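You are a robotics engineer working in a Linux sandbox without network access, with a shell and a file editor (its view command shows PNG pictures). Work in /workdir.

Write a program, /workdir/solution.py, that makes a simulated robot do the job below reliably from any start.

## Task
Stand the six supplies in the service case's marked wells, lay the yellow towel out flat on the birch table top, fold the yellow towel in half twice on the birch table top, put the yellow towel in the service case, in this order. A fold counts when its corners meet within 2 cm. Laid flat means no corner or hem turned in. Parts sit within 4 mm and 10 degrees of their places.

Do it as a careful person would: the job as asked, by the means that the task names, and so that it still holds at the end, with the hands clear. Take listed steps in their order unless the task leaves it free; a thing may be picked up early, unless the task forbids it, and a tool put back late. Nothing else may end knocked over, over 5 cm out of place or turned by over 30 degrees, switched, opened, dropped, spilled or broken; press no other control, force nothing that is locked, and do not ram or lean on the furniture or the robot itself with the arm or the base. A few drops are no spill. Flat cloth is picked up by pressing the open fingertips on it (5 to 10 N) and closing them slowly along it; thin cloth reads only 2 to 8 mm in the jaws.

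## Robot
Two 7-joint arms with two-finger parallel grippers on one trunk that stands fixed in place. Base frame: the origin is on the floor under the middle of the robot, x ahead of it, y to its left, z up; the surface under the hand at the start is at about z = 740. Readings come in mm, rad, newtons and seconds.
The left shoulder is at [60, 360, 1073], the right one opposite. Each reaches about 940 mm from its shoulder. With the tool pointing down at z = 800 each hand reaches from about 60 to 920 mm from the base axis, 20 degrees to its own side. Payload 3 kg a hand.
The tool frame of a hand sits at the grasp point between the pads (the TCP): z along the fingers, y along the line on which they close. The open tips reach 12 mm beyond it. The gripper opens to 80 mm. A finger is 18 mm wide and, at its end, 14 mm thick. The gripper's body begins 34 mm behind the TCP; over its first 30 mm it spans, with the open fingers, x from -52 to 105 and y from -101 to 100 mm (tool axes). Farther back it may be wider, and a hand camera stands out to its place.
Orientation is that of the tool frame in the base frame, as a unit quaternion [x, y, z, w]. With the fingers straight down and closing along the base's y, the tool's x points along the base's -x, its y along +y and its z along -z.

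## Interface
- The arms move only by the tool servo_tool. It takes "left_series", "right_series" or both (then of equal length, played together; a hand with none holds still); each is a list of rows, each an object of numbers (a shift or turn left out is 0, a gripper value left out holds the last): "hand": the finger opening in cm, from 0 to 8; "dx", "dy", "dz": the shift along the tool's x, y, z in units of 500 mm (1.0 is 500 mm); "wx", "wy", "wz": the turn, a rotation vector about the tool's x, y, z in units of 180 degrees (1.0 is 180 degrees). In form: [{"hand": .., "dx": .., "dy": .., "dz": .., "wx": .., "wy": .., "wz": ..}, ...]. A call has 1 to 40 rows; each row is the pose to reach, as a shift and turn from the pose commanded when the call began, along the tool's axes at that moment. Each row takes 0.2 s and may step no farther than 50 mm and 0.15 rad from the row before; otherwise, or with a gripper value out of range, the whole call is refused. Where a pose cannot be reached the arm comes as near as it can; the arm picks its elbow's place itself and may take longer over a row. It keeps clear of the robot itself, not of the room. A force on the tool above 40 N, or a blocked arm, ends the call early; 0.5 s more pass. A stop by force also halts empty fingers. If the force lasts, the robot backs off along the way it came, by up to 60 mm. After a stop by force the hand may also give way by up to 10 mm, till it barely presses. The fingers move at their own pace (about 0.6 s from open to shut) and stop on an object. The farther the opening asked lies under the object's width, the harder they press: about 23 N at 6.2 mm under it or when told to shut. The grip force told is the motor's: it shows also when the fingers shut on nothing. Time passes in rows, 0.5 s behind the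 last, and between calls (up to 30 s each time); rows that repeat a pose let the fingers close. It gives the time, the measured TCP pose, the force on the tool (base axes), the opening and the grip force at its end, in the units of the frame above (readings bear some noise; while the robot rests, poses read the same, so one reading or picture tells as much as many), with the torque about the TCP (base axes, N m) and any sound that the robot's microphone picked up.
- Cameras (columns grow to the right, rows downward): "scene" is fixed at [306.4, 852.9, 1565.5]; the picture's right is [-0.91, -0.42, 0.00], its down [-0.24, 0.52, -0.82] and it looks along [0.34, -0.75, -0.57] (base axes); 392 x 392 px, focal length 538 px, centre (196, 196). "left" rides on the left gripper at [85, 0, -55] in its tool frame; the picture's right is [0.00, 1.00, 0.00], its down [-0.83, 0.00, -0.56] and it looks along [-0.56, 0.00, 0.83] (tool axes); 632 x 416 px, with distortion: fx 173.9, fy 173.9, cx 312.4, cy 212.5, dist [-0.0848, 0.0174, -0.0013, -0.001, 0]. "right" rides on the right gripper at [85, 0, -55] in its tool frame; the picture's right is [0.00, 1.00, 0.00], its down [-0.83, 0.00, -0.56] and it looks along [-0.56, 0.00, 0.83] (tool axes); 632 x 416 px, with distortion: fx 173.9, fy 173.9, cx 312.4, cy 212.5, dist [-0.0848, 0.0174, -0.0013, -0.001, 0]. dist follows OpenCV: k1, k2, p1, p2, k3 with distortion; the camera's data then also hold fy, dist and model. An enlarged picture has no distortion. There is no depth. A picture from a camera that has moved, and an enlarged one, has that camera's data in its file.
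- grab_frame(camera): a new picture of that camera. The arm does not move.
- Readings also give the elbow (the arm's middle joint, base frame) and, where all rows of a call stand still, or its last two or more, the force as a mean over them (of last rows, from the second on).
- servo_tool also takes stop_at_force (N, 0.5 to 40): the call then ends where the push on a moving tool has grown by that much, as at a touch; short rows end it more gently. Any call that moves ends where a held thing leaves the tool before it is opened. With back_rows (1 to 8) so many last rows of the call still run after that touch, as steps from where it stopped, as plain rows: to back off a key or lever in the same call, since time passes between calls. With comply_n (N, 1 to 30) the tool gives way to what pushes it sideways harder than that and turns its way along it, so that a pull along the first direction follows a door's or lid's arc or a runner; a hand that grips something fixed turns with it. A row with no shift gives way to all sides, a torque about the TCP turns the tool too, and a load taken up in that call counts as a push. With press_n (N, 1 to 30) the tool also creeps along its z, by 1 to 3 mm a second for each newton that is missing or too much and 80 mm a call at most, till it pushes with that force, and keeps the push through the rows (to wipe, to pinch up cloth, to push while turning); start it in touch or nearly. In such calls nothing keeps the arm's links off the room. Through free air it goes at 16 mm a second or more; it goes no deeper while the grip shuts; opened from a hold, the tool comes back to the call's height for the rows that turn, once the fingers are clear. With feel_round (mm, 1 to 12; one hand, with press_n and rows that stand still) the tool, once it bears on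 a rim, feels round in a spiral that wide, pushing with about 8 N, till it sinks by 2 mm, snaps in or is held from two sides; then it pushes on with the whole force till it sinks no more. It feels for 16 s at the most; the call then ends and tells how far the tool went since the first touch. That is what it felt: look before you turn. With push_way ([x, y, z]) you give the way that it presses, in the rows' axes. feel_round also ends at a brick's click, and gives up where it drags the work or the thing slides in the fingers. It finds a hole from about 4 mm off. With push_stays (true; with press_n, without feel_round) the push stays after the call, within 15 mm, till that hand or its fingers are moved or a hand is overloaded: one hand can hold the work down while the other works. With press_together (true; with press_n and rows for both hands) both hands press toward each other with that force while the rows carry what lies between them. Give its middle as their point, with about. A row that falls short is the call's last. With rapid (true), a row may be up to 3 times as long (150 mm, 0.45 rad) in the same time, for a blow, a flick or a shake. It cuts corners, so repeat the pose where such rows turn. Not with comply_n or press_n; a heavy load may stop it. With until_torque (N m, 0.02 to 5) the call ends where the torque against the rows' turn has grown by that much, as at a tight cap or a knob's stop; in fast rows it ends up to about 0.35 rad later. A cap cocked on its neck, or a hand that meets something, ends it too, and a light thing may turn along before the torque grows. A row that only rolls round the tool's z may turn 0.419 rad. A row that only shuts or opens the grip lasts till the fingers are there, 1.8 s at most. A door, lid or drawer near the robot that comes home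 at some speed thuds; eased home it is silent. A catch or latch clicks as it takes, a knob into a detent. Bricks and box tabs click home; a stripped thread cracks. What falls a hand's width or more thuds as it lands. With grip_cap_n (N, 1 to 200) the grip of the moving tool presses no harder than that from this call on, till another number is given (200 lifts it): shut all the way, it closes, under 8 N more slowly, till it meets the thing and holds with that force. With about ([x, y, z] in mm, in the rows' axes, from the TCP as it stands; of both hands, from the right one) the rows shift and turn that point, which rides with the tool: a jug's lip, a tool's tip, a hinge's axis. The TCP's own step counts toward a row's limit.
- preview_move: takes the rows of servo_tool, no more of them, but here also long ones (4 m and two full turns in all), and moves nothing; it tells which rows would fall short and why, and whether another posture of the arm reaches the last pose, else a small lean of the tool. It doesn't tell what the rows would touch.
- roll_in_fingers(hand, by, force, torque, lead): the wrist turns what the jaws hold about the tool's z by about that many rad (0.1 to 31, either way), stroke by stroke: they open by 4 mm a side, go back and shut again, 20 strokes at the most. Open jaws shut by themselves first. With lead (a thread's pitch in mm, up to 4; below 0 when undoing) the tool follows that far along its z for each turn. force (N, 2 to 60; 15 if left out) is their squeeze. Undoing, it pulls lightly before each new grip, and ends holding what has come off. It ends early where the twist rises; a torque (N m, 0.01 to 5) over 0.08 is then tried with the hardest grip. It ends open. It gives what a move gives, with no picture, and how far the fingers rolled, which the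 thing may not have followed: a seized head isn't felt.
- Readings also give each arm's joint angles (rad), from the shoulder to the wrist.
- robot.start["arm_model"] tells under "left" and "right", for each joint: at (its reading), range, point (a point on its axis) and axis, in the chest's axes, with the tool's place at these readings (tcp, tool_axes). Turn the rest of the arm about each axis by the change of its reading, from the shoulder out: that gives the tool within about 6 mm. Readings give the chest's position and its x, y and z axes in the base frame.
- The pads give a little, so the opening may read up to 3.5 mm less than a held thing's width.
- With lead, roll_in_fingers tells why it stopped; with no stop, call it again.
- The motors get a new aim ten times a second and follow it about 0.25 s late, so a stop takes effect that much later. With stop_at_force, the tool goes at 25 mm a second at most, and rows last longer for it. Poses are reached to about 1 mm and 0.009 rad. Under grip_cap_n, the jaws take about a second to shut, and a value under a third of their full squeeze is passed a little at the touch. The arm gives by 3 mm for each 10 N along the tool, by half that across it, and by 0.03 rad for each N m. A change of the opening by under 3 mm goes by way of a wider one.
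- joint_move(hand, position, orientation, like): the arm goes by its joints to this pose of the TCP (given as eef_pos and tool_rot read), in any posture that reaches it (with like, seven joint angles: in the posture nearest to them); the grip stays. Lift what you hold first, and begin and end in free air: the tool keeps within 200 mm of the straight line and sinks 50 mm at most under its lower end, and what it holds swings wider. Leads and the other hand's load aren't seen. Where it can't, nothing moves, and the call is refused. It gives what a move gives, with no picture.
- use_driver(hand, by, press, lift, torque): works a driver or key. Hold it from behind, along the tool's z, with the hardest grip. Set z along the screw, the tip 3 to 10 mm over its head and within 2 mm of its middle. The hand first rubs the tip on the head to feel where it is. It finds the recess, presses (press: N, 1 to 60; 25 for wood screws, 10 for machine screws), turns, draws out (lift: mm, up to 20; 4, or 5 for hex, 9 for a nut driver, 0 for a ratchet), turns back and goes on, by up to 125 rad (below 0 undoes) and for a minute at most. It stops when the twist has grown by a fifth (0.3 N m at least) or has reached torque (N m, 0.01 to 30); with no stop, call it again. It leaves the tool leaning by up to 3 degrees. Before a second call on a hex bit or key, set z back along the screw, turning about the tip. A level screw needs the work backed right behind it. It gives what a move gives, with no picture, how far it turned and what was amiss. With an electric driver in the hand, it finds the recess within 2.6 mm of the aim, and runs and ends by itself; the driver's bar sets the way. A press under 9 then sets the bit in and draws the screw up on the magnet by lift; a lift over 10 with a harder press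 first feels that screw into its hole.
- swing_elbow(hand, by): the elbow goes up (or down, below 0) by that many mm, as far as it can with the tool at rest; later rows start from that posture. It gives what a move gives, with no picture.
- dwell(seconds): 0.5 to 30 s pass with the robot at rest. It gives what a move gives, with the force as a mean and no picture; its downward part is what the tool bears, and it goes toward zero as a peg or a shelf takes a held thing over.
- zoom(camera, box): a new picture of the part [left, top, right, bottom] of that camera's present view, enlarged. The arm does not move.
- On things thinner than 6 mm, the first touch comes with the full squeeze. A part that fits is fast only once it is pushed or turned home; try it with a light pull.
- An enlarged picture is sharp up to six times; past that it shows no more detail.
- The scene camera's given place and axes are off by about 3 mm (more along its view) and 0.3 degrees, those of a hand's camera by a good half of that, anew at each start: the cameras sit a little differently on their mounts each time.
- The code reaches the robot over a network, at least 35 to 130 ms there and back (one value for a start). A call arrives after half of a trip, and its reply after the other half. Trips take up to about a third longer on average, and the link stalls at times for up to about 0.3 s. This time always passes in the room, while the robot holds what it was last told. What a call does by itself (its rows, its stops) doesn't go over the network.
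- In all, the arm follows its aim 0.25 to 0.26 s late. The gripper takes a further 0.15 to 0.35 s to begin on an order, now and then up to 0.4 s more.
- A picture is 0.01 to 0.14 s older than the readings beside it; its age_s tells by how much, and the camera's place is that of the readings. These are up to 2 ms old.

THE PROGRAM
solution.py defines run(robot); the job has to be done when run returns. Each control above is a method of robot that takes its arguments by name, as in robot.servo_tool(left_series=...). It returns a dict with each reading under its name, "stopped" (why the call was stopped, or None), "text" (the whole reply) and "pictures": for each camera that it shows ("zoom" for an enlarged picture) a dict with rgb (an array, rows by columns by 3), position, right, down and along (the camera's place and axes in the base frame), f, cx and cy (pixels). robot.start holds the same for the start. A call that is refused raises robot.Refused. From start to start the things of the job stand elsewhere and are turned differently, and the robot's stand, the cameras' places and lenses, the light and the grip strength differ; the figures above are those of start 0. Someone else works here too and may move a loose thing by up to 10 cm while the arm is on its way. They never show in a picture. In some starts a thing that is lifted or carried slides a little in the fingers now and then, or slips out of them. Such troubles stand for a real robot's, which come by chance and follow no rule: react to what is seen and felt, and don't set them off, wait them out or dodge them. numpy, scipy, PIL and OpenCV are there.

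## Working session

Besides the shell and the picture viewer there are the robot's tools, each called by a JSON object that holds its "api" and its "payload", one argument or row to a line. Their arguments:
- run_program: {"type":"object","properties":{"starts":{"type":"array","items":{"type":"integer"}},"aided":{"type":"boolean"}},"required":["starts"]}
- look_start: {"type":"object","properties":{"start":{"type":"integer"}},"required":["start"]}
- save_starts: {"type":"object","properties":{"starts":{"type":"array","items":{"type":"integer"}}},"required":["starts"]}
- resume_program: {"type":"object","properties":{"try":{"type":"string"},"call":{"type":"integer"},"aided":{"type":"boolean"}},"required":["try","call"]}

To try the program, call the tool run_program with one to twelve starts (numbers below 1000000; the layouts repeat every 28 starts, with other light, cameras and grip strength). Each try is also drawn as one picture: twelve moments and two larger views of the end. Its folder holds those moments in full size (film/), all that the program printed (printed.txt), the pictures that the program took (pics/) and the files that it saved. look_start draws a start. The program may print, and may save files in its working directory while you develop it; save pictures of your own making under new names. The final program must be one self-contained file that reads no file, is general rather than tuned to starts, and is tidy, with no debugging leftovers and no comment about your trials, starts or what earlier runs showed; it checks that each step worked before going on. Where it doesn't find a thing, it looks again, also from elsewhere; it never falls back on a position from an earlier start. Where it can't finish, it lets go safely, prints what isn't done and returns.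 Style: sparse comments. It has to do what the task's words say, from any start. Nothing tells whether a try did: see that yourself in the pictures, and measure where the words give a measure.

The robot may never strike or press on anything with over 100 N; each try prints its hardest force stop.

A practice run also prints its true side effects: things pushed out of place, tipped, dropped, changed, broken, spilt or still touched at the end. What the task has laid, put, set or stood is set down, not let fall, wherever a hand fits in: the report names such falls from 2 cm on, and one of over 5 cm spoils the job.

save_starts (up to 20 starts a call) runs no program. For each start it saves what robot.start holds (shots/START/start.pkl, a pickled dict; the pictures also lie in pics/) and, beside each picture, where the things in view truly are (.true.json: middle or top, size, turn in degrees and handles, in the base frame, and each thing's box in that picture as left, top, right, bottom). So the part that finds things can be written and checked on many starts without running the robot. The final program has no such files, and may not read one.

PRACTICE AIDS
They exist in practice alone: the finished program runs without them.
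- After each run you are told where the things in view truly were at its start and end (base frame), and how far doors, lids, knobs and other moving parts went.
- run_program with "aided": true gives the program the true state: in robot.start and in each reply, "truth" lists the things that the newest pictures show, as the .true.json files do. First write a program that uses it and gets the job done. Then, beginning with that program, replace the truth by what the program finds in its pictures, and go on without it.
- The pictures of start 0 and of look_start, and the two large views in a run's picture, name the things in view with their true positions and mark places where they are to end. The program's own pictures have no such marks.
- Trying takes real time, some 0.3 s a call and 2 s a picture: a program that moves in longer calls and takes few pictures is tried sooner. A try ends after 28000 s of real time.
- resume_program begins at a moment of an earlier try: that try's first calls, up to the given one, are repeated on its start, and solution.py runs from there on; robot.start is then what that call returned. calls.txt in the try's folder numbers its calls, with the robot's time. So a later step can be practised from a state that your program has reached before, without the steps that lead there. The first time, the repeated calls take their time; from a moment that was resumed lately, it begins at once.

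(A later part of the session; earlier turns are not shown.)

View /workdir/v/a.png

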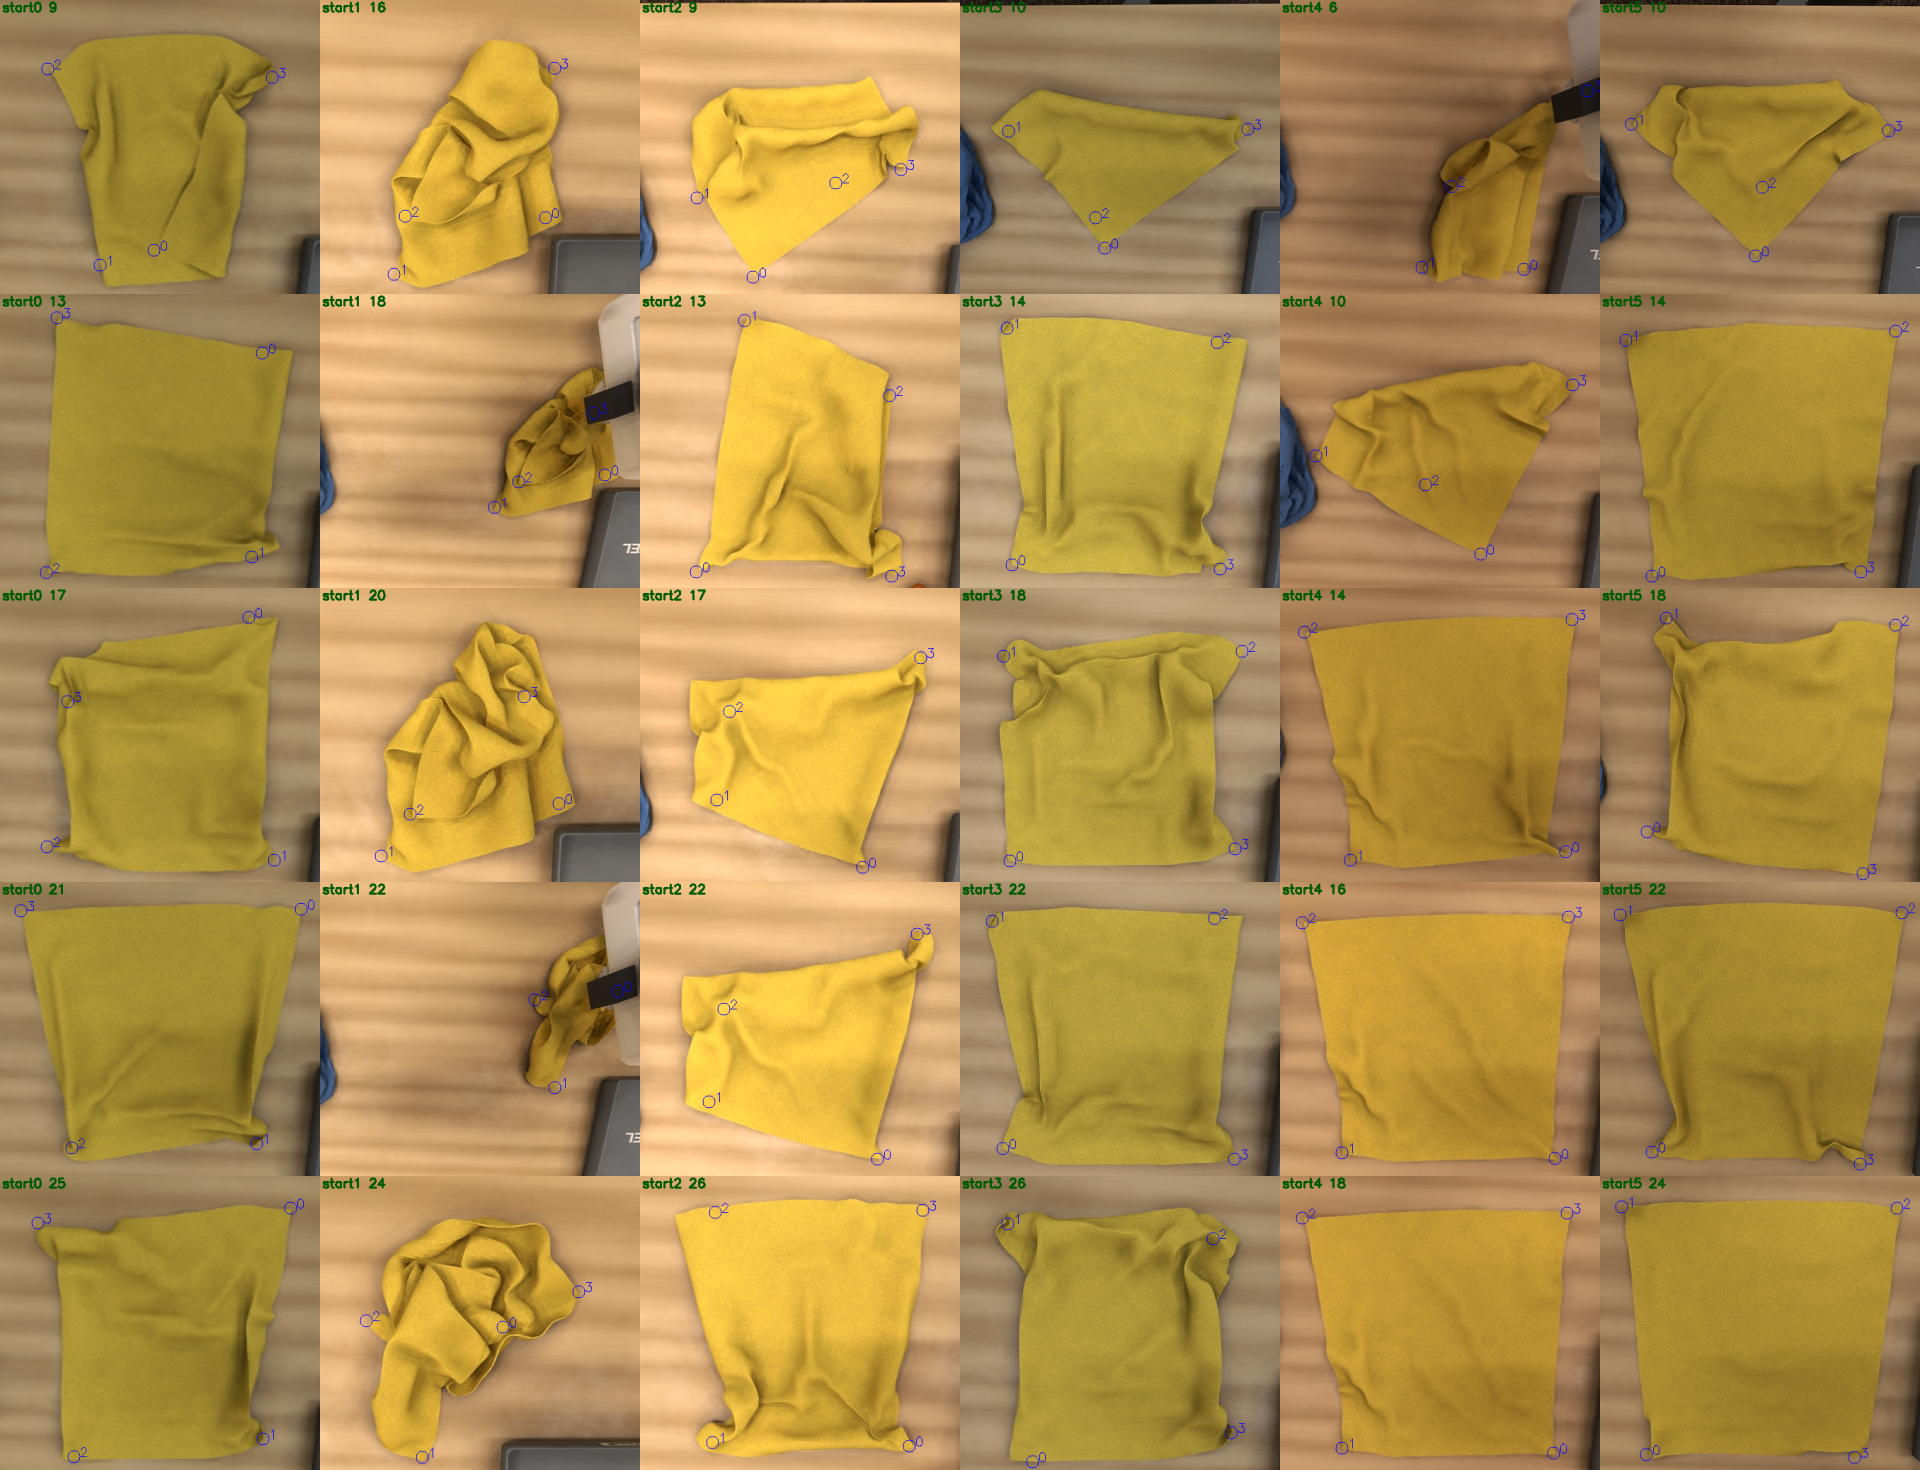

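```bash
cd /workdir && cat mk.sh && cat src/a_motion.py
```

```text
cd /workdir; cat src/a_motion.py src/b_vision.py src/c_find.py src/d_supplies.py src/e_outline.py src/f_towel.py src/dbg.py src/$1.py > solution.py; python3 -c "import ast;ast.parse(open('solution.py').read())"
"""Packs the service case: six supplies into their wells, then the towel, spread out and folded twice."""
import itertools
from collections import namedtuple

import cv2
import numpy as np
from scipy import ndimage, optimize
from scipy.spatial.transform import Rotation as Rot

HANDS = ("left", "right")
OTHER = {"left": "right", "right": "left"}
SIDE = {"left": 1.0, "right": -1.0}
SHOULDER = {h: np.array([60.0, 360.0 * SIDE[h], 1073.0]) for h in HANDS}
UP = np.array([0.0, 0.0, 1.0])
FLIP = np.diag([-1.0, 1.0, -1.0])
TABLE = 740.0
TIP = 12.3
CRUISE = TABLE + 215


class Failed(Exception):
    pass


def vec(*parts):
    return np.hstack(parts).astype(float)


def norm(v):
    return np.linalg.norm(v, axis=-1)


def unit(v):
    v = np.asarray(v, float)
    return v / np.maximum(norm(v), 1e-9)[..., None]


def heading(v):
    return float(np.degrees(np.arctan2(v[1], v[0])))


def toward(deg):
    return np.array([np.cos(np.radians(deg)), np.sin(np.radians(deg))])


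def wrap(deg, period=360.0):
    return (deg + period / 2) % period - period / 2


def ori(yaw=0.0, pitch=0.0, roll=0.0):
    """Tool axes: fingers down, leaning by pitch toward the heading yaw; the camera is behind them."""
    return Rot.from_euler("ZYX", [yaw, -pitch, roll], degrees=True).as_matrix() @ FLIP


def angles(r):
    return Rot.from_matrix(r @ FLIP).as_euler("ZYX", degrees=True) * [1, -1, 1]


def wrist_turn(hand, p, yaw):
    """The last joint's angle for a hand at p; it works from about -200 to 110 degrees."""
    return wrap(SIDE[hand] * (yaw - heading(p[:2] - SHOULDER[hand][:2])) + 45) - 45


def stretch(hand, p, r):
    """Distance from shoulder to wrist; the straight arm measures 719 mm."""
    flange = p - 207 * r[:, 2] - SHOULDER[hand]
    return norm(flange - 88 * unit(flange - (flange @ r[:, 2]) * r[:, 2]))


def in_reach(hand, p, r):
    near = norm(p[:2] - SHOULDER[hand][:2])
    return near > 270 and 215 < stretch(hand, p, r) < 707 and -198 < wrist_turn(hand, p, angles(r)[0]) < 108


def turn_between(a, b):
    return Rot.from_matrix(a.T @ b).as_rotvec()


def blend(a, b, t):
    return a[0] + t * (b[0] - a[0]), a[1] @ Rot.from_rotvec(t * turn_between(a[1], b[1])).as_matrix()


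class Rig:
    """Moves to poses given in the base frame, on top of the robot's relative rows."""

    def __init__(self, robot):
        self.robot = robot
        self.last = robot.start
        self.aim = {h: self.pose(h) for h in HANDS}

    def pose(self, hand):
        return vec(self.last[hand + "_eef_pos"]), Rot.from_quat(self.last[hand + "_tool_rot"]).as_matrix()

    def at(self, hand):
        return self.pose(hand)[0]

    def gap(self, hand):
        return self.last[hand + "_finger_gap"]

    def joints(self, hand):
        return vec(self.last[hand + "_joint angles"])

    def force(self, hand):
        return vec(self.last.get(hand + "_mean force") or self.last[hand + "_wrist_force"])

    def rows(self, hand, track):
        p0, r0 = self.aim[hand]
        rows = []
        for p, r, gap in track:
            step = vec(r0.T @ (p - p0) / 500, turn_between(r0, r) / np.pi)
            rows.append(dict(zip(("dx", "dy", "dz", "wx", "wy", "wz"), map(float, step))))
            if gap is not None:
                rows[-1]["hand"] = float(np.clip(gap / 10, 0, 8))
        return rows

    def play(self, tracks, **options):
        """Runs lists of (position, axes, opening); returns why they stopped early, or None."""
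        count = max(len(t) for t in tracks.values())
        for first in range(0, count, 40):
            part = {h: t[first:first + 40] for h, t in tracks.items()}
            self.last = self.robot.servo_tool(**{h + "_series": self.rows(h, t) for h, t in part.items()}, **options)
            stopped = self.last["stopped"]
            for hand, track in part.items():
                self.follow(hand, track[-1][:2], bool(stopped) or "press_n" in options or "comply_n" in options)
            if stopped:
                return stopped
            if any(norm(self.aim[h][0] - t[-1][0]) > 9 or norm(turn_between(self.aim[h][1], t[-1][1])) > 0.019
                   for h, t in part.items()):
                break
        return None

    def follow(self, hand, aim, lost):
        p, r = self.pose(hand)
        p = p - 0.25 * UP * self.force(hand)[2] * (abs(self.force(hand)[2]) > 2.5)
        off, twist = norm(p - aim[0]), norm(turn_between(aim[1], r))
        shift = 1.0 if lost or off > 3 else 0.25
        self.aim[hand] = (aim[0] + shift * (p - aim[0]), blend(aim, (p, r), 1.0 if twist > 0.02 else 0.2)[1])

    def path(self, ways, step=40.0, turn=0.13, hold=0, **options):
        """Moves the hands together through their waypoints (position, axes, opening); None keeps a value."""
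        now = {h: self.aim[h] for h in ways}
        tracks = {h: [] for h in ways}
        for k in range(max(len(w) for w in ways.values())):
            goals = {}
            for hand, way in ways.items():
                p, r, gap = way[min(k, len(way) - 1)]
                goals[hand] = (now[hand][0] if p is None else vec(p), now[hand][1] if r is None else r, gap)
            count = int(np.ceil(max(max(norm(g[0] - now[h][0]) / step, norm(turn_between(now[h][1], g[1])) / turn, 1)
                                    for h, g in goals.items())))
            for hand, goal in goals.items():
                tracks[hand] += [(*blend(now[hand], goal, (i + 1) / count), goal[2]) for i in range(count)]
                now[hand] = goal[:2]
        return self.play({h: t + t[-1:] * hold for h, t in tracks.items()}, **options)

    def go(self, goals, **options):
        return self.path({h: [g] for h, g in goals.items()}, **options)

    def move(self, hand, p=None, r=None, gap=None, **options):
        return self.go({hand: (p, r, gap)}, **options)

    def shift(self, hand, by, **options):
        return self.move(hand, self.aim[hand][0] + by, **options)

    def settle(self, hand, p, r):
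        """Takes out what is left of the pose error."""
        for _ in range(3):
            if norm(self.at(hand) - p) < 0.4 and norm(turn_between(self.pose(hand)[1], r)) < 0.006:
                break
            self.aim[hand] = self.pose(hand)
            self.move(hand, p, r)

    def arc(self, hand, p, r, gap=None, height=CRUISE):
        """Waypoints that rise, swing about the shoulder with the wrist turning the way it can, and end above p."""
        def polar(q, axes):
            reach, (yaw, pitch, roll) = q[:2] - SHOULDER[hand][:2], angles(axes)
            return vec(norm(reach), heading(reach), max(q[2], height), wrist_turn(hand, q, yaw), pitch, roll)

        way = []
        for far, bearing, z, turn, pitch, roll in np.linspace(polar(*self.aim[hand]), polar(vec(p), r), 4):
            q = vec(SHOULDER[hand][:2] + far * toward(bearing), z)
            way.append((q, ori(bearing + SIDE[hand] * turn, pitch, roll), gap if way else None))
        return way

    def travel(self, hand, p, r, gap=None, height=CRUISE, **options):
        way = self.arc(hand, p, r, gap, height)
        stopped = self.path({hand: way}, **options)
        if not stopped and (norm(self.at(hand) - way[-1][0]) > 8 or abs(self.joints(hand)[[2, 4]]).max() > 1.6):
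            self.untangle(hand, *way[-1][:2])
        if not stopped and norm(self.aim[hand][0] - p) > 2:
            stopped = self.move(hand, p, r, gap, **options)
        return stopped

    def untangle(self, hand, p, r):
        """Goes to a pose by the joints, into the plain elbow-up posture."""
        like = [-SIDE[hand] * np.radians(heading(p - SHOULDER[hand])), 0.3, 0, 1.7, 0, 1.1,
                np.radians(wrist_turn(hand, p, angles(r)[0]))]
        try:
            self.last = self.robot.joint_move(hand=hand, position=p.tolist(), like=[float(a) for a in like],
                                              orientation=Rot.from_matrix(r).as_quat().tolist())
        except self.robot.Refused:
            return
        self.aim[hand] = self.pose(hand)

    def park(self, hand):
        p = vec(400, 560 * SIDE[hand], TABLE + 300)
        if norm(self.at(hand) - p) > 30:
            self.travel(hand, p, ori(), 80)

    def wait(self, seconds):
        self.last = self.robot.dwell(seconds=seconds)
```

```bash
cd /workdir && cat src/b_vision.py && cat src/e_outline.py
```

```text
LENS = np.array([85.0, 0.0, -55.0])
LENS_AXES = np.array([[0.0, 1.0, 0.0], [-0.826, 0.0, -0.563], [-0.563, 0.0, 0.826]])
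WOOD_TINT = np.array([0.2, 0.34])
PADS_SEEN = np.array([0.4, 29.5, 105.65])


def ramp(value, low, high):
    return np.clip((value - low) / (high - low), 0, 1)


def grid(centre, half, step):
    """Points of a square raster; the first index runs along x."""
    ticks = np.arange(-half, half + step / 2, step)
    return np.stack(np.meshgrid(ticks, ticks, indexing="ij"), -1) + centre[:2]


def lifted(xy, z):
    return np.concatenate([xy, np.full(np.shape(xy)[:-1] + (1,), float(z))], -1)


def tint_of(rgb):
    level = np.log(rgb.astype(np.float32) + 4)
    return level[..., :2] - level[..., 1:]


class View:
    """An undistorted picture with its camera."""

    def __init__(self, picture, offset, cast):
        self.rgb = np.asarray(picture["rgb"])
        self.axes = np.array([picture["right"], picture["down"], picture["along"]], float)
        self.origin = picture["position"] + offset @ self.axes
        self.f, self.middle = picture["f"], vec(picture["cx"], picture["cy"]) - 0.5
        self.tint = tint_of(cv2.GaussianBlur(self.rgb, (0, 0), 0.8)) - np.float32(cast)

    def project(self, points):
        q = (points - self.origin) @ self.axes.T
        return self.middle + self.f * q[..., :2] / np.maximum(q[..., 2:], 1)

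    def on_plane(self, pixels, z):
        ray = lifted((np.asarray(pixels, float) - self.middle) / self.f, 1) @ self.axes
        return self.origin + ray * (z - self.origin[2]) / ray[..., 2:]

    def read(self, image, points, outside=0.0):
        pixels = self.project(points)
        return ndimage.map_coordinates(image, [pixels[..., 1], pixels[..., 0]], order=1, cval=outside)

    def likeness(self, tint, least=0.55):
        """How far each pixel has this hue, with at least that share of its strength."""
        along, across = self.tint @ unit(tint), self.tint @ unit([-tint[1], tint[0]])
        stray = np.degrees(np.abs(np.arctan2(across, along)))
        width = 12 if min(tint) > 0.18 else 25
        return ramp(along / norm(tint), least - 0.15, least + 0.15) * ramp(stray, width + 4, width - 4)

    def bare(self):
        """Pixels that show the bare birch."""
        red = self.rgb[..., 0]
        wood = (norm(self.tint - WOOD_TINT) < 0.18) | ((red > 248) & (abs(self.tint[..., 1] - 0.3) < 0.18))
        return np.float32(wood & (red > 0.4 * np.percentile(red, 85)))


def blobs(mask, count, least=25):
    """The pixels (column, row) of the largest patches."""
    _, labels, stats, _ = cv2.connectedComponentsWithStats(np.uint8(mask))
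    largest = 1 + np.argsort(-stats[1:, 4])[:count]
    return [np.argwhere(labels == k)[:, ::-1] for k in largest if stats[k, 4] >= least]


class Eyes:
    def __init__(self, rig):
        self.rig = rig
        self.offset = {h: np.zeros(3) for h in HANDS}
        self.cast = {h: np.zeros(2) for h in HANDS}

    def snap(self, hand, low, high):
        """An enlarged picture between two corners, given as slopes from the optical axis."""
        lens = self.rig.robot.start["pictures"][hand]
        size = vec(np.shape(lens["rgb"])[1::-1])
        low, high = (vec(lens["cx"], lens["cy"]) + lens["f"] * vec(corner) for corner in (low, high))
        low = np.clip(low, 0, size - 40)
        box = vec(low, np.clip(high, low + 40, size))
        reply = self.rig.robot.zoom(camera=hand, box=[int(b) for b in box])
        return View(reply["pictures"]["zoom"], self.offset[hand], self.cast[hand])

    def look(self, hand, point, radius):
        p, r = self.rig.pose(hand)
        q = LENS_AXES @ (r.T @ (point - p) - LENS)
        slope, half = np.arctan2(q[:2], q[2]), np.arctan2(radius, np.hypot(q[:2], q[2]))
        return self.snap(hand, *np.tan(np.clip([slope - half, slope + half], -1.2, 1.2)))

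    def look_from(self, hand, eye, yaw, point, radius, alone=True):
        """Brings the camera to eye, or as near as it reaches, with the point in view above the fingers."""
        for _ in range(30):
            to = point - eye
            r = ori(yaw, np.clip(np.degrees(np.arctan2(to[:2] @ toward(yaw), -to[2])) - 20, -35, 25))
            if stretch(hand, eye - r @ LENS, r) < 690:
                break
            eye = eye + vec(15 * unit(SHOULDER[hand][:2] - eye[:2]), 0)
        if alone:
            self.rig.park(OTHER[hand])
        self.rig.travel(hand, eye - r @ LENS, r, 80)
        return self.look(hand, point, radius)

    def calibrate(self, hand):
        """Over bare table: the colour cast from the wood, the camera's seat from the open fingertips."""
        view = self.snap(hand, (-0.55, -0.2), (0.55, 0.5))
        u, v = np.meshgrid(np.arange(0.28, 0.5, 0.0005), np.arange(0.18, 0.4, 0.0005))
        inner, top = [], []
        for side in (-1, 1):
            red = view.read(np.float32(view.rgb[..., 0]), view.origin + 100 * np.dstack([side * u, v, u * 0 + 1]) @ view.axes)
            dark, light = np.percentile(red, [5, 70])
            parts, _ = ndimage.label(red < (dark + light) / 2)
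            pad = parts == np.bincount(parts[parts > 0], minlength=2).argmax()
            if light < 1.6 * dark or pad[0].any() or pad[:, 0].any():
                return False
            inner.append(u[0, np.argmax(pad.sum(0) > 30)])
            top.append(v[np.argmax(pad.sum(1) > 50), 0])
        depth = self.rig.gap(hand) / sum(inner)
        offset = PADS_SEEN - depth * vec((inner[1] - inner[0]) / 2, np.mean(top), 1)
        cast = np.median(view.tint[:len(view.tint) // 2].reshape(-1, 2), 0) - WOOD_TINT
        log('calib', hand, offset.round(2), cast.round(2))
        if norm(offset) > 15 or norm(cast) > 0.25:
            return False
        self.offset[hand], self.cast[hand] = offset, self.cast[hand] + cast
        return True


TOWEL = 313.0
Hold = namedtuple("Hold", "tip inward worth")


class Outline:
    """The rim of the largest yellow patch as it lies on the table: counter-clockwise, a point each millimetre."""

    def __init__(self, view, z=TABLE + 2):
        yellow = np.uint8(view.tint[..., 1] - view.tint[..., 0] > 0.55)
        rims = cv2.findContours(yellow, cv2.RETR_EXTERNAL, cv2.CHAIN_APPROX_NONE)[0]
        pixels = max(rims, key=cv2.contourArea, default=np.zeros((1, 1, 2)))[:, 0]
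        self.whole = pixels.min() > 0 and (pixels.max(0) + 1 < yellow.shape[::-1]).all()
        rim = view.on_plane(ndimage.gaussian_filter1d(np.float32(pixels), 0.8, 0, mode="wrap"), z)[:, :2]
        run = np.cumsum(norm(rim - np.roll(rim, 1, 0)))
        self.points = np.column_stack([np.interp(np.arange(max(run[-1], 1)), run, c) for c in rim.T])
        self.area = cv2.contourArea(np.float32(self.points))
        self.middle = (self.points.min(0) + self.points.max(0)) / 2
        self.radius = abs(self.points - self.middle).max()

    def bend(self, span):
        """The rim's turn at each point in degrees, between chords of that length."""
        p = self.points @ [1, 1j]
        return np.degrees(np.angle((np.roll(p, -span) - p) * np.conj(p - np.roll(p, span))))

    def corners(self):
        """Points that jut out; a true corner is sharp and keeps its right angle, where a fold is rounded."""
        fine, middle, wide = (self.bend(span) for span in (4, 12, 35))
        peaks = np.flatnonzero((middle > 20) & (middle == ndimage.maximum_filter1d(middle, 25, mode="wrap")))
        sharp = ndimage.maximum_filter1d(fine, 5, mode="wrap")
        worth = ramp(sharp, 25, 65) * ramp(abs(middle - 90), 50, 15) * ramp(abs(wide - 92), 60, 18)
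        along = unit(np.roll(self.points, -35, 0) - np.roll(self.points, 35, 0))
        return [Hold(self.points[k], vec(-along[k, 1], along[k, 0]), worth[k]) for k in peaks]

    def farthest(self, outward):
        reach = self.points @ outward
        return Hold(self.points[reach > reach.max() - 1.5].mean(0) + 0.7 * outward, -outward, 1.0)

    def polygon(self):
        """Indices of the three or four rim points that span the most area, counter-clockwise."""
        marks = np.unique((self.points @ toward(np.arange(0, 360, 15))).argmax(0))
        best = np.array(max(itertools.combinations(marks, min(4, len(marks))),
                            key=lambda four: cv2.contourArea(np.float32(self.points[list(four)]))))
        sides = unit(np.roll(self.points[best], -1, 0) - self.points[best])
        return best[(sides * np.roll(sides, 1, 0)).sum(1) < 0.85]

    def vertices(self):
        """The polygon's points; their worth tells how well the rim there shows a flat, square corner."""
        marks, near, wide = self.polygon(), ndimage.maximum_filter1d(self.bend(12), 7, mode="wrap"), self.bend(35)
        tips = self.points[marks]
        inward = unit(unit(np.roll(tips, 1, 0) - tips) + unit(np.roll(tips, -1, 0) - tips))
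        worth = 1 - np.maximum(abs(near[marks] - 86) / 44, abs(wide[marks] - 88) / 32)
        return [Hold(*parts) for parts in zip(tips, inward, worth)]

    def dents(self):
        """Where a side falls back from the line between its corners."""
        marks = self.polygon()
        for first, last in zip(marks, np.roll(marks, -1)):
            side = np.roll(self.points, -first, 0)[:(last - first) % len(self.points)]
            inward = toward(heading(side[-1] - side[0]) + 90)
            depth = (side - side[0]) @ inward
            if depth.max() > 15:
                yield Hold(side[depth.argmax()], inward, 0.0)
```

```bash
cd /workdir && cat src/f_towel.py && cat src/dbg.py && cat src/e11.py && cat tl2.sh
```

```text
CLOTH = TABLE + TIP + 1.7


def bar(centre, z, half, yaw, turn=0.0, tilt=0.0, gap=None):
    """Poses of both hands on a line that is turned from the y axis; yaw is how far each heads toward the other."""
    lean = Rot.from_rotvec(-np.radians(tilt) * vec(toward(turn + 90), 0)).as_matrix()
    return {h: (vec(centre + SIDE[h] * half * toward(turn + 90), z), lean @ ori(turn - SIDE[h] * yaw), gap) for h in HANDS}


class Towel:
    def __init__(self, rig, eyes, case):
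        self.rig, self.eyes, self.case = rig, eyes, case
        self.zone = vec(510, case(0, -345)[1])
        self.where = case(-30, -330)
        self.bench = bench_points(case)
        self.swing = dict.fromkeys(HANDS, 0)
        self.lead = None
        self.dice = np.random.default_rng(0)

    def overview(self):
        for spot in [self.where, self.zone] + [self.case(p) for p in ((-230, -100), (0, -60), (120, -330), (-230, 200))]:
            for _ in range(3):
                hand = "left" if spot[1] > 100 else "right"
                eye = vec(max(spot[0], 380), spot[1], TABLE + 400)
                outline = Outline(self.eyes.look_from(hand, eye, 0, vec(spot, TABLE), 280))
                if outline.area < 6000:
                    break
                moved, spot = norm(outline.middle - spot), outline.middle
                if outline.whole and moved + outline.radius < 220:
                    self.where = spot
                    outline = Outline(self.eyes.look(hand, vec(spot, TABLE), outline.radius + 15))
                    note(self.rig, outline)
                    return outline
        raise Failed("the towel was not found")

    def both(self, *poses, **options):
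        return self.rig.path({h: [pose[h] for pose in poses] for h in HANDS}, **options)

    def grips(self, hand):
        return 0.7 < self.rig.gap(hand) < 25

    def press(self, hands, force, gap=None, hold=0):
        down = (-UP @ self.rig.aim[hands[0]][1]).tolist()
        options = {"push_way": down} if len(hands) == 1 and down[2] < 0.99 else {}
        return self.rig.go({h: (None, None, gap) for h in hands}, hold=hold, press_n=force, **options)

    def pinch(self, hand, p, r, opening):
        rig = self.rig
        rig.path({hand: [(p + 50 * UP, r, opening), (p + 7 * UP, r, opening)]}, step=25)
        if norm(rig.at(hand) - p - 7 * UP) > 8:
            return False
        for _ in range(3):
            self.press([hand], 6, opening, hold=4)
            if not self.press([hand], 6, 0):
                break
        log(' pinch', hand, angles(r).round(), rig.at(hand).round(), rig.gap(hand))
        return self.grips(hand)

    def fits(self, hand, p, r, gap):
        return in_reach(hand, p, r) and in_reach(hand, p + 110 * UP, r) and clearance(p, r, gap, self.bench) > 3

    def hover(self, hand, p, r, gap):
        """Goes to a pose over the towel, staying low if the hand is there already."""
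        low = self.case.local(self.rig.at(hand))[1] < -150
        self.rig.travel(hand, p, r, gap, height=CLOTH + (100 if low or stretch(hand, vec(p[:2], CRUISE), r) > 707 else 200))

    def corner_pose(self, hand, hold):
        """Where and how a hand can pinch behind a corner, and how far it is swung from the corner's line; or None."""
        options = itertools.product((36, 46, 58), (0, 22, -22, 45, -45), (0, 10, -10, 19, -20, -30))
        for depth, swing, lean in sorted(options, key=lambda o: 4 * o[0] + abs(o[1]) + abs(o[2])):
            line = heading(hold.inward)
            p = vec(hold.tip + depth * hold.inward - 17 * np.sin(np.radians(2 * swing)) * toward(line + 90), CLOTH + abs(lean) / 9)
            if self.fits(hand, p, ori(line + swing, lean), 56):
                return p, ori(line + swing, lean), swing
        return None

    def take(self, hand, hold):
        """Looks at a corner again from close by and pinches it."""
        pose = self.corner_pose(hand, hold)
        for _ in range(2):
            self.hover(hand, pose[0] + 110 * UP, pose[1], 80)
            outline = Outline(self.eyes.look(hand, vec(hold.tip, TABLE), 110))
            outline.points = outline.points[norm(outline.points - hold.tip) < 70]
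            if len(outline.points) < 20:
                break
            hold = outline.farthest(-hold.inward)
            log('  seen', hold.tip.round(), off(self.rig, hold.tip))
            pose = self.corner_pose(hand, hold)
            if not pose:
                break
            self.swing[hand] = pose[2]
            if self.pinch(hand, *pose[:2], 56):
                return True
        return False

    def release(self, opening):
        rig = self.rig
        low = [h for h in HANDS if rig.at(h)[2] < CLOTH + 100]
        if low:
            rig.go({h: (None, None, opening) for h in low}, hold=1)
            rig.go({h: (rig.aim[h][0] + 50 * UP, None, None) for h in low}, step=20)

    def best_hold(self, hand, outline, outward, allowed=lambda hold: True):
        holds = [c for c in outline.corners() if allowed(c) and self.corner_pose(hand, c)]
        return max(holds, key=lambda c: 2 * c.worth + c.tip @ outward / 80 + self.dice.normal(0, 0.1), default=None)

    def fetch(self, outline):
        """Drags the towel to where both hands reach it."""
        goal = self.zone + [-90, 30]
        for hand in HANDS[::-1]:
            hold = self.best_hold(hand, outline, unit(goal - outline.middle))
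            if hold:
                self.rig.park(OTHER[hand])
                if self.take(hand, hold):
                    self.rig.path({hand: [(vec(self.rig.at(hand)[:2], CLOTH + 90), None, None),
                                          (vec(goal + 0.3 * (hold.tip - outline.middle), CLOTH + 12), None, None)]}, step=20)
                return

    def take_heap(self, outline):
        """The left hand draws a corner out of the heap, and the right one takes the next that shows."""
        rig, station = self.rig, self.zone + [-110, 150]
        hold = self.best_hold("left", outline, toward(125), lambda c: c.inward @ toward(125) < 0.2)
        if not hold or outline.middle[1] > station[1] + 30:
            return self.fetch(outline)
        rig.park("right")
        if not self.take("left", hold):
            return None
        rig.path({"left": [(vec(rig.at("left")[:2], CLOTH + 110), None, None),
                           (vec(station, CLOTH + 15), ori(self.swing["left"] / 2 - 70), None)]}, step=20)
        spot = station + [90, -190]
        outline = Outline(self.eyes.look_from("right", vec(spot - [0, 90], TABLE + 380), 0, vec(spot, TABLE), 200, alone=False))
        note(rig, outline)
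        hold = self.best_hold("right", outline, toward(-150), lambda c: norm(c.tip - station) > 165 and c.tip[1] < station[1] - 130)
        return -1 if hold and self.grips("left") and self.take("right", hold) else None

    def take_hem(self, outline):
        """Takes the ends of the side that is most like a whole hem; corners that have trailed are the surest."""
        corners, options = outline.vertices(), []
        for a, b in zip(corners, corners[1:] + corners[:1]):
            trust = sum(1.0 if self.lead and abs(c.tip[0] - self.lead) > 140 else 0.45 for c in (a, b))
            for way, holds in ((-1, {"left": a, "right": b}), (1, {"left": b, "right": a})):
                turn = wrap(heading(holds["left"].tip - holds["right"].tip) - 90)
                if -108 < turn < 55 and 215 < norm(a.tip - b.tip) < 350 and all(self.corner_pose(h, holds[h]) for h in HANDS):
                    options.append((trust - abs(norm(a.tip - b.tip) - TOWEL) / 60 + self.dice.normal(0, 0.05), (holds, way, turn)))
        if not options:
            return self.take_heap(outline)
        holds, way, turn = first_choice(options)[1]
        log(' hem', way, round(turn), round(norm(holds['left'].tip - holds['right'].tip)), [(round(float(o[0]), 1), round(o[1][2])) for o in options])
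        order = HANDS if turn > 15 else HANDS[::-1]
        self.rig.park(order[1])
        return way if all(self.take(h, holds[h]) for h in order) else None

    def lay(self, way):
        """Lifts the towel, draws the held hem taut and trails it toward the robot (-1) or in over the table's edge (1)."""
        rig, top, home = self.rig, CLOTH + 320, vec(410, self.zone[1])
        line = rig.at("left") - rig.at("right")
        centre, turn = (rig.at("left") + rig.at("right"))[:2] / 2, wrap(heading(line) - 90)
        half = np.clip(norm(line) / 2, 88, 105)
        rig.go({h: (vec(rig.at(h)[:2], CLOTH + 70), None, None) for h in HANDS}, step=20)
        self.both(*[bar(centre + t * (home - centre), CLOTH + 70 + 250 * t * t, half, 90, (1 - t) * turn) for t in (0.3, 0.6, 1)],
                  step=30, hold=3)
        self.both(bar(home, top, 150, 90), step=1.5, stop_at_force=3)
        half = max(norm(rig.at("left") - rig.at("right")) / 2 - 3, 88)
        log(' taut', round(2 * half + 6), rig.gap('left'), rig.gap('right'))

        def pose(x, z, tilt):
            yaws = {h: 90 + ramp(half, 95, 125) * np.clip(40 * way - SIDE[h] * self.swing[h], -55, 55) for h in HANDS}
            return {h: bar(vec(x, home[1]), z, half, yaws[h], 0, tilt)[h] for h in HANDS}

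        def farthest(limit, z, tilt):
            return next((x for x in range(limit, 400, -10) if all(in_reach(h, *p[:2]) for h, p in pose(x, z, tilt).items())), 400)

        if way < 0:
            end = 375
            course = [(farthest(780, top, 35), top, 35)]
        else:
            edge, end = self.case(-375, 0)[0], farthest(650, CLOTH, 0)
            course = [(edge - 32, top, -35), (edge - 32, top - 130, -35), (edge + 130, top - 150, -25)]
        self.both(pose(*course[0]), step=20, hold=4)
        self.both(*[pose(*c) for c in course[1:]], pose(end - 12 * way, CLOTH + 14, 0), step=18)
        self.both(pose(end, CLOTH + 2, 0), step=18)
        self.press(HANDS, 3, hold=3)
        self.press(HANDS, 3, 62)
        self.lead, self.where = end, vec(end - 130 * way, home[1])

    def smooth(self, tip, inward):
        """One fingertip pins the cloth while the other sweeps outward from it, which turns out a curled corner or hem."""
        rig, pin = self.rig, tip + 70 * inward
        for span, lean, hand, flip in itertools.product((80, 68, 56), (0, -15, 15, -28), HANDS[::-1], (1, -1)):
            r = ori(heading(inward) - 90 * flip, lean, -1.2 * flip)
            stroke = [(vec(pin - (gap / 2 + 7) * inward, CLOTH + abs(lean) / 9), r, gap) for gap in range(8, span + 1, 6)]
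            if all(self.fits(hand, *pose) for pose in (stroke[0], stroke[-1])):
                rig.park(OTHER[hand])
                self.hover(hand, stroke[0][0] + 25 * UP, r, 8)
                rig.move(hand, stroke[0][0] + 3 * UP, r, step=12)
                self.press([hand], 5, hold=3)
                sunk = (rig.aim[hand][0] - stroke[0][0])[2]
                rig.play({hand: [(p + (sunk + 0.008 * gap) * UP, r, gap) for p, r, gap in stroke + stroke[-1:] * 2]})
                log('  smooth', hand, lean, span, off(rig, tip), round(sunk, 1), rig.force(hand), rig.last[hand + '_moment'])
                rig.shift(hand, 30 * UP, step=15)
                return

    def spread(self):
        smoothed = 0
        for _ in range(ROUNDS):
            outline = self.overview()
            share, corners = outline.area / TOWEL ** 2, outline.vertices()
            faults = [c for c in corners if c.worth < 0.5] + list(outline.dents())
            log('  worth', [(off(self.rig, c.tip), round(float(c.worth), 1)) for c in corners], len(faults))
            if share > 0.945 and not faults:
                return outline
            if share > 0.84 and faults and smoothed < 2:
                for tip, inward, _ in faults:
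                    for fan in (0,) if smoothed == 0 else (20, -20):
                        self.smooth(tip + 70 * (inward - toward(heading(inward) + fan)), toward(heading(inward) + fan))
                smoothed += 1
                continue
            smoothed = 0
            way = self.take_heap(outline) if share < 0.42 else self.take_hem(outline)
            if way:
                self.lay(way)
            self.release(62)
        self.overview()



import time, pickle
_log = open('log.txt', 'w')
def log(*a): print(*a, file=_log, flush=True)
def thing(rep, name):
    for t in rep.get('truth', []):
        if t['name'] == name: return t
def brief(g, h):
    r = g.last
    return f"t={r['time_s']} p={r[h+'_eef_pos']} F={g.force(h)} gap={r[h+'_finger_gap']} gf={r[h+'_grasp_force']} {(r['stopped'] or '')[:90]}"
def tws(g):
    t = thing(g.last, 'yellow towel')
    return t and f"own={[[int(a) for a in k] for k in t['own_corners']]} open={t['lies_open']} top={t['top_z']} " + str({k: v for k, v in t.items() if k not in ('name', 'centre', 'corners', 'own_corners', 'lies_open', 'top_z')} or '')
def own(g): return np.array(thing(g.last, 'yellow towel')['own_corners'])
class Spy:
    def __init__(s, robot):
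        s._r = robot; s.start = robot.start; s.Refused = robot.Refused; s.n = 0; s.zooms = 0; s.all = {t['name']: t for t in robot.start.get('truth') or [] if 'centre' in t}; s.truth = robot.start.get('truth')
    def true(s, sup):
        return s.all.get({'air duster': 'air duster can', 'screen cleaner': 'screen cleaner bottle', 'swab tube': 'foam swab tube', 'thermal paste': 'thermal paste jar', 'fan oil': 'fan oil bottle', 'solder tube': 'solder coil tube'}[sup.name])
    def err(s, sup, p):
        t = s.true(sup)
        return None if t is None or p is None else (p[:2] - t['centre'][:2]).round(1).tolist()
    def __getattr__(s, name):
        f = getattr(s._r, name)
        def call(**kw):
            try: rep = f(**kw)
            except s._r.Refused as e:
                log('   REFUSED', name, e); raise
            s.n += 1; s.zooms += name == 'zoom'
            s.truth = rep.get('truth') or s.truth
            for t in rep.get('truth') or []:
                if 'centre' in t: s.all[t['name']] = t
            if name not in ('zoom', 'grab_frame', 'preview_move'):
                extra = [l for l in rep['text'].split('\n') if l and not l.startswith(('left_', 'right_', 'chest', 'time_s', 'left joints', 'right joints', 'stops so far'))]
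                if extra: log(f'   [{s.n}]', ' | '.join(extra)[:330])
            return rep
        return call
def proj(c, P):
    Q = (np.atleast_2d(P) - c['position']) @ np.array([c['right'], c['down'], c['along']]).T
    x, y = Q[:, 0] / Q[:, 2], Q[:, 1] / Q[:, 2]
    return np.c_[x * c['f'] + c['cx'], y * c['f'] + c['cy']]
def peek(g, h, P, yaw=0, pitch=0, dist=170, half=45):
    R = ori(yaw, pitch)
    p = vec(P) - dist * R @ [-0.563, 0, 0.826] - R @ [85, 0, -55]
    g.move(h, p, R, 80)
    g.robot.zoom(camera=h, box=[int(312 - 1.5 * half), 212 - half, int(312 + 1.5 * half), 212 + half])
def inhand(g, h, s):
    t = g.robot.true(s); p, r = g.pose(h); d = vec(t['centre']) - p; y = angles(r)[0]
    log('    inhand', round(d[:2] @ toward(y), 1), round(d[:2] @ toward(y + 90), 1), round(d[2], 1), 'tilt', t['tilt'], 'gap', g.gap(h))
def towel_truth(g): return g.robot.all['yellow towel']
def own(g): return np.array(towel_truth(g)['own_corners'])
def off(g, p):
    d = norm(own(g)[:, :2] - p[:2]); return f'c{d.argmin()}:{d.min():.0f}'
def tws(g):
    t = towel_truth(g)
    return f"own={[[int(a) for a in k] for k in t['own_corners']]} open={t['lies_open']} top={t['top_z']} ".replace(', ', ',') + str({k: v for k, v in t.items() if k not in ('name', 'centre', 'corners', 'own_corners', 'lies_open', 'top_z', 'box')} or '')
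_notes = []
def note(g, o):
    _notes.append((g.robot.zooms, o.points, towel_truth(g))); pickle.dump(_notes, open('notes.pkl', 'wb'))
    log(f'view[{g.robot.n}] t={g.last["time_s"]} area={o.area / TOWEL ** 2:.3f}', tws(g))
def begin(robot):
    robot = Spy(robot)
    g = Rig(robot); e = Eyes(g)
    g.path({h: g.arc(h, vec(350, 200 * SIDE[h], 850), ori(0, -10), 80) + [(vec(350, 200 * SIDE[h], 850), None, None)] for h in HANDS})
    for h in HANDS: e.calibrate(h)
    return robot, g, e
def case_truth(robot):
    t = [t for t in robot.start['truth'] if t['name'] == 'service case']
    return next((u['centre'] for u in t if 'centre' in u), None) or vec(t[0]['top'])[:2] + [0, 43]
def guarded(f, *a):
    import traceback
    try: return f(*a)
    except Exception: log(traceback.format_exc()[-500:])
ROUNDS = 5
def run(robot):
    robot, g, e = begin(robot)
    T = Towel(g, e, Frame(case_truth(robot), 0))
    guarded(T.spread)
sh /workdir/tl.sh | sed 's/own=.*open/open/; s/hand out of reach, approached as far as the arm can//; s/  */ /g' | awk '{k=($1=="seen"||$1=="pinch"||$1=="taut"||$1=="worth"); printf "%s%s", (k?" |":"\n"), ($1=="seen"? $NF : $1=="pinch"? $2" "$NF : $0)}' | tr -d "'"
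```

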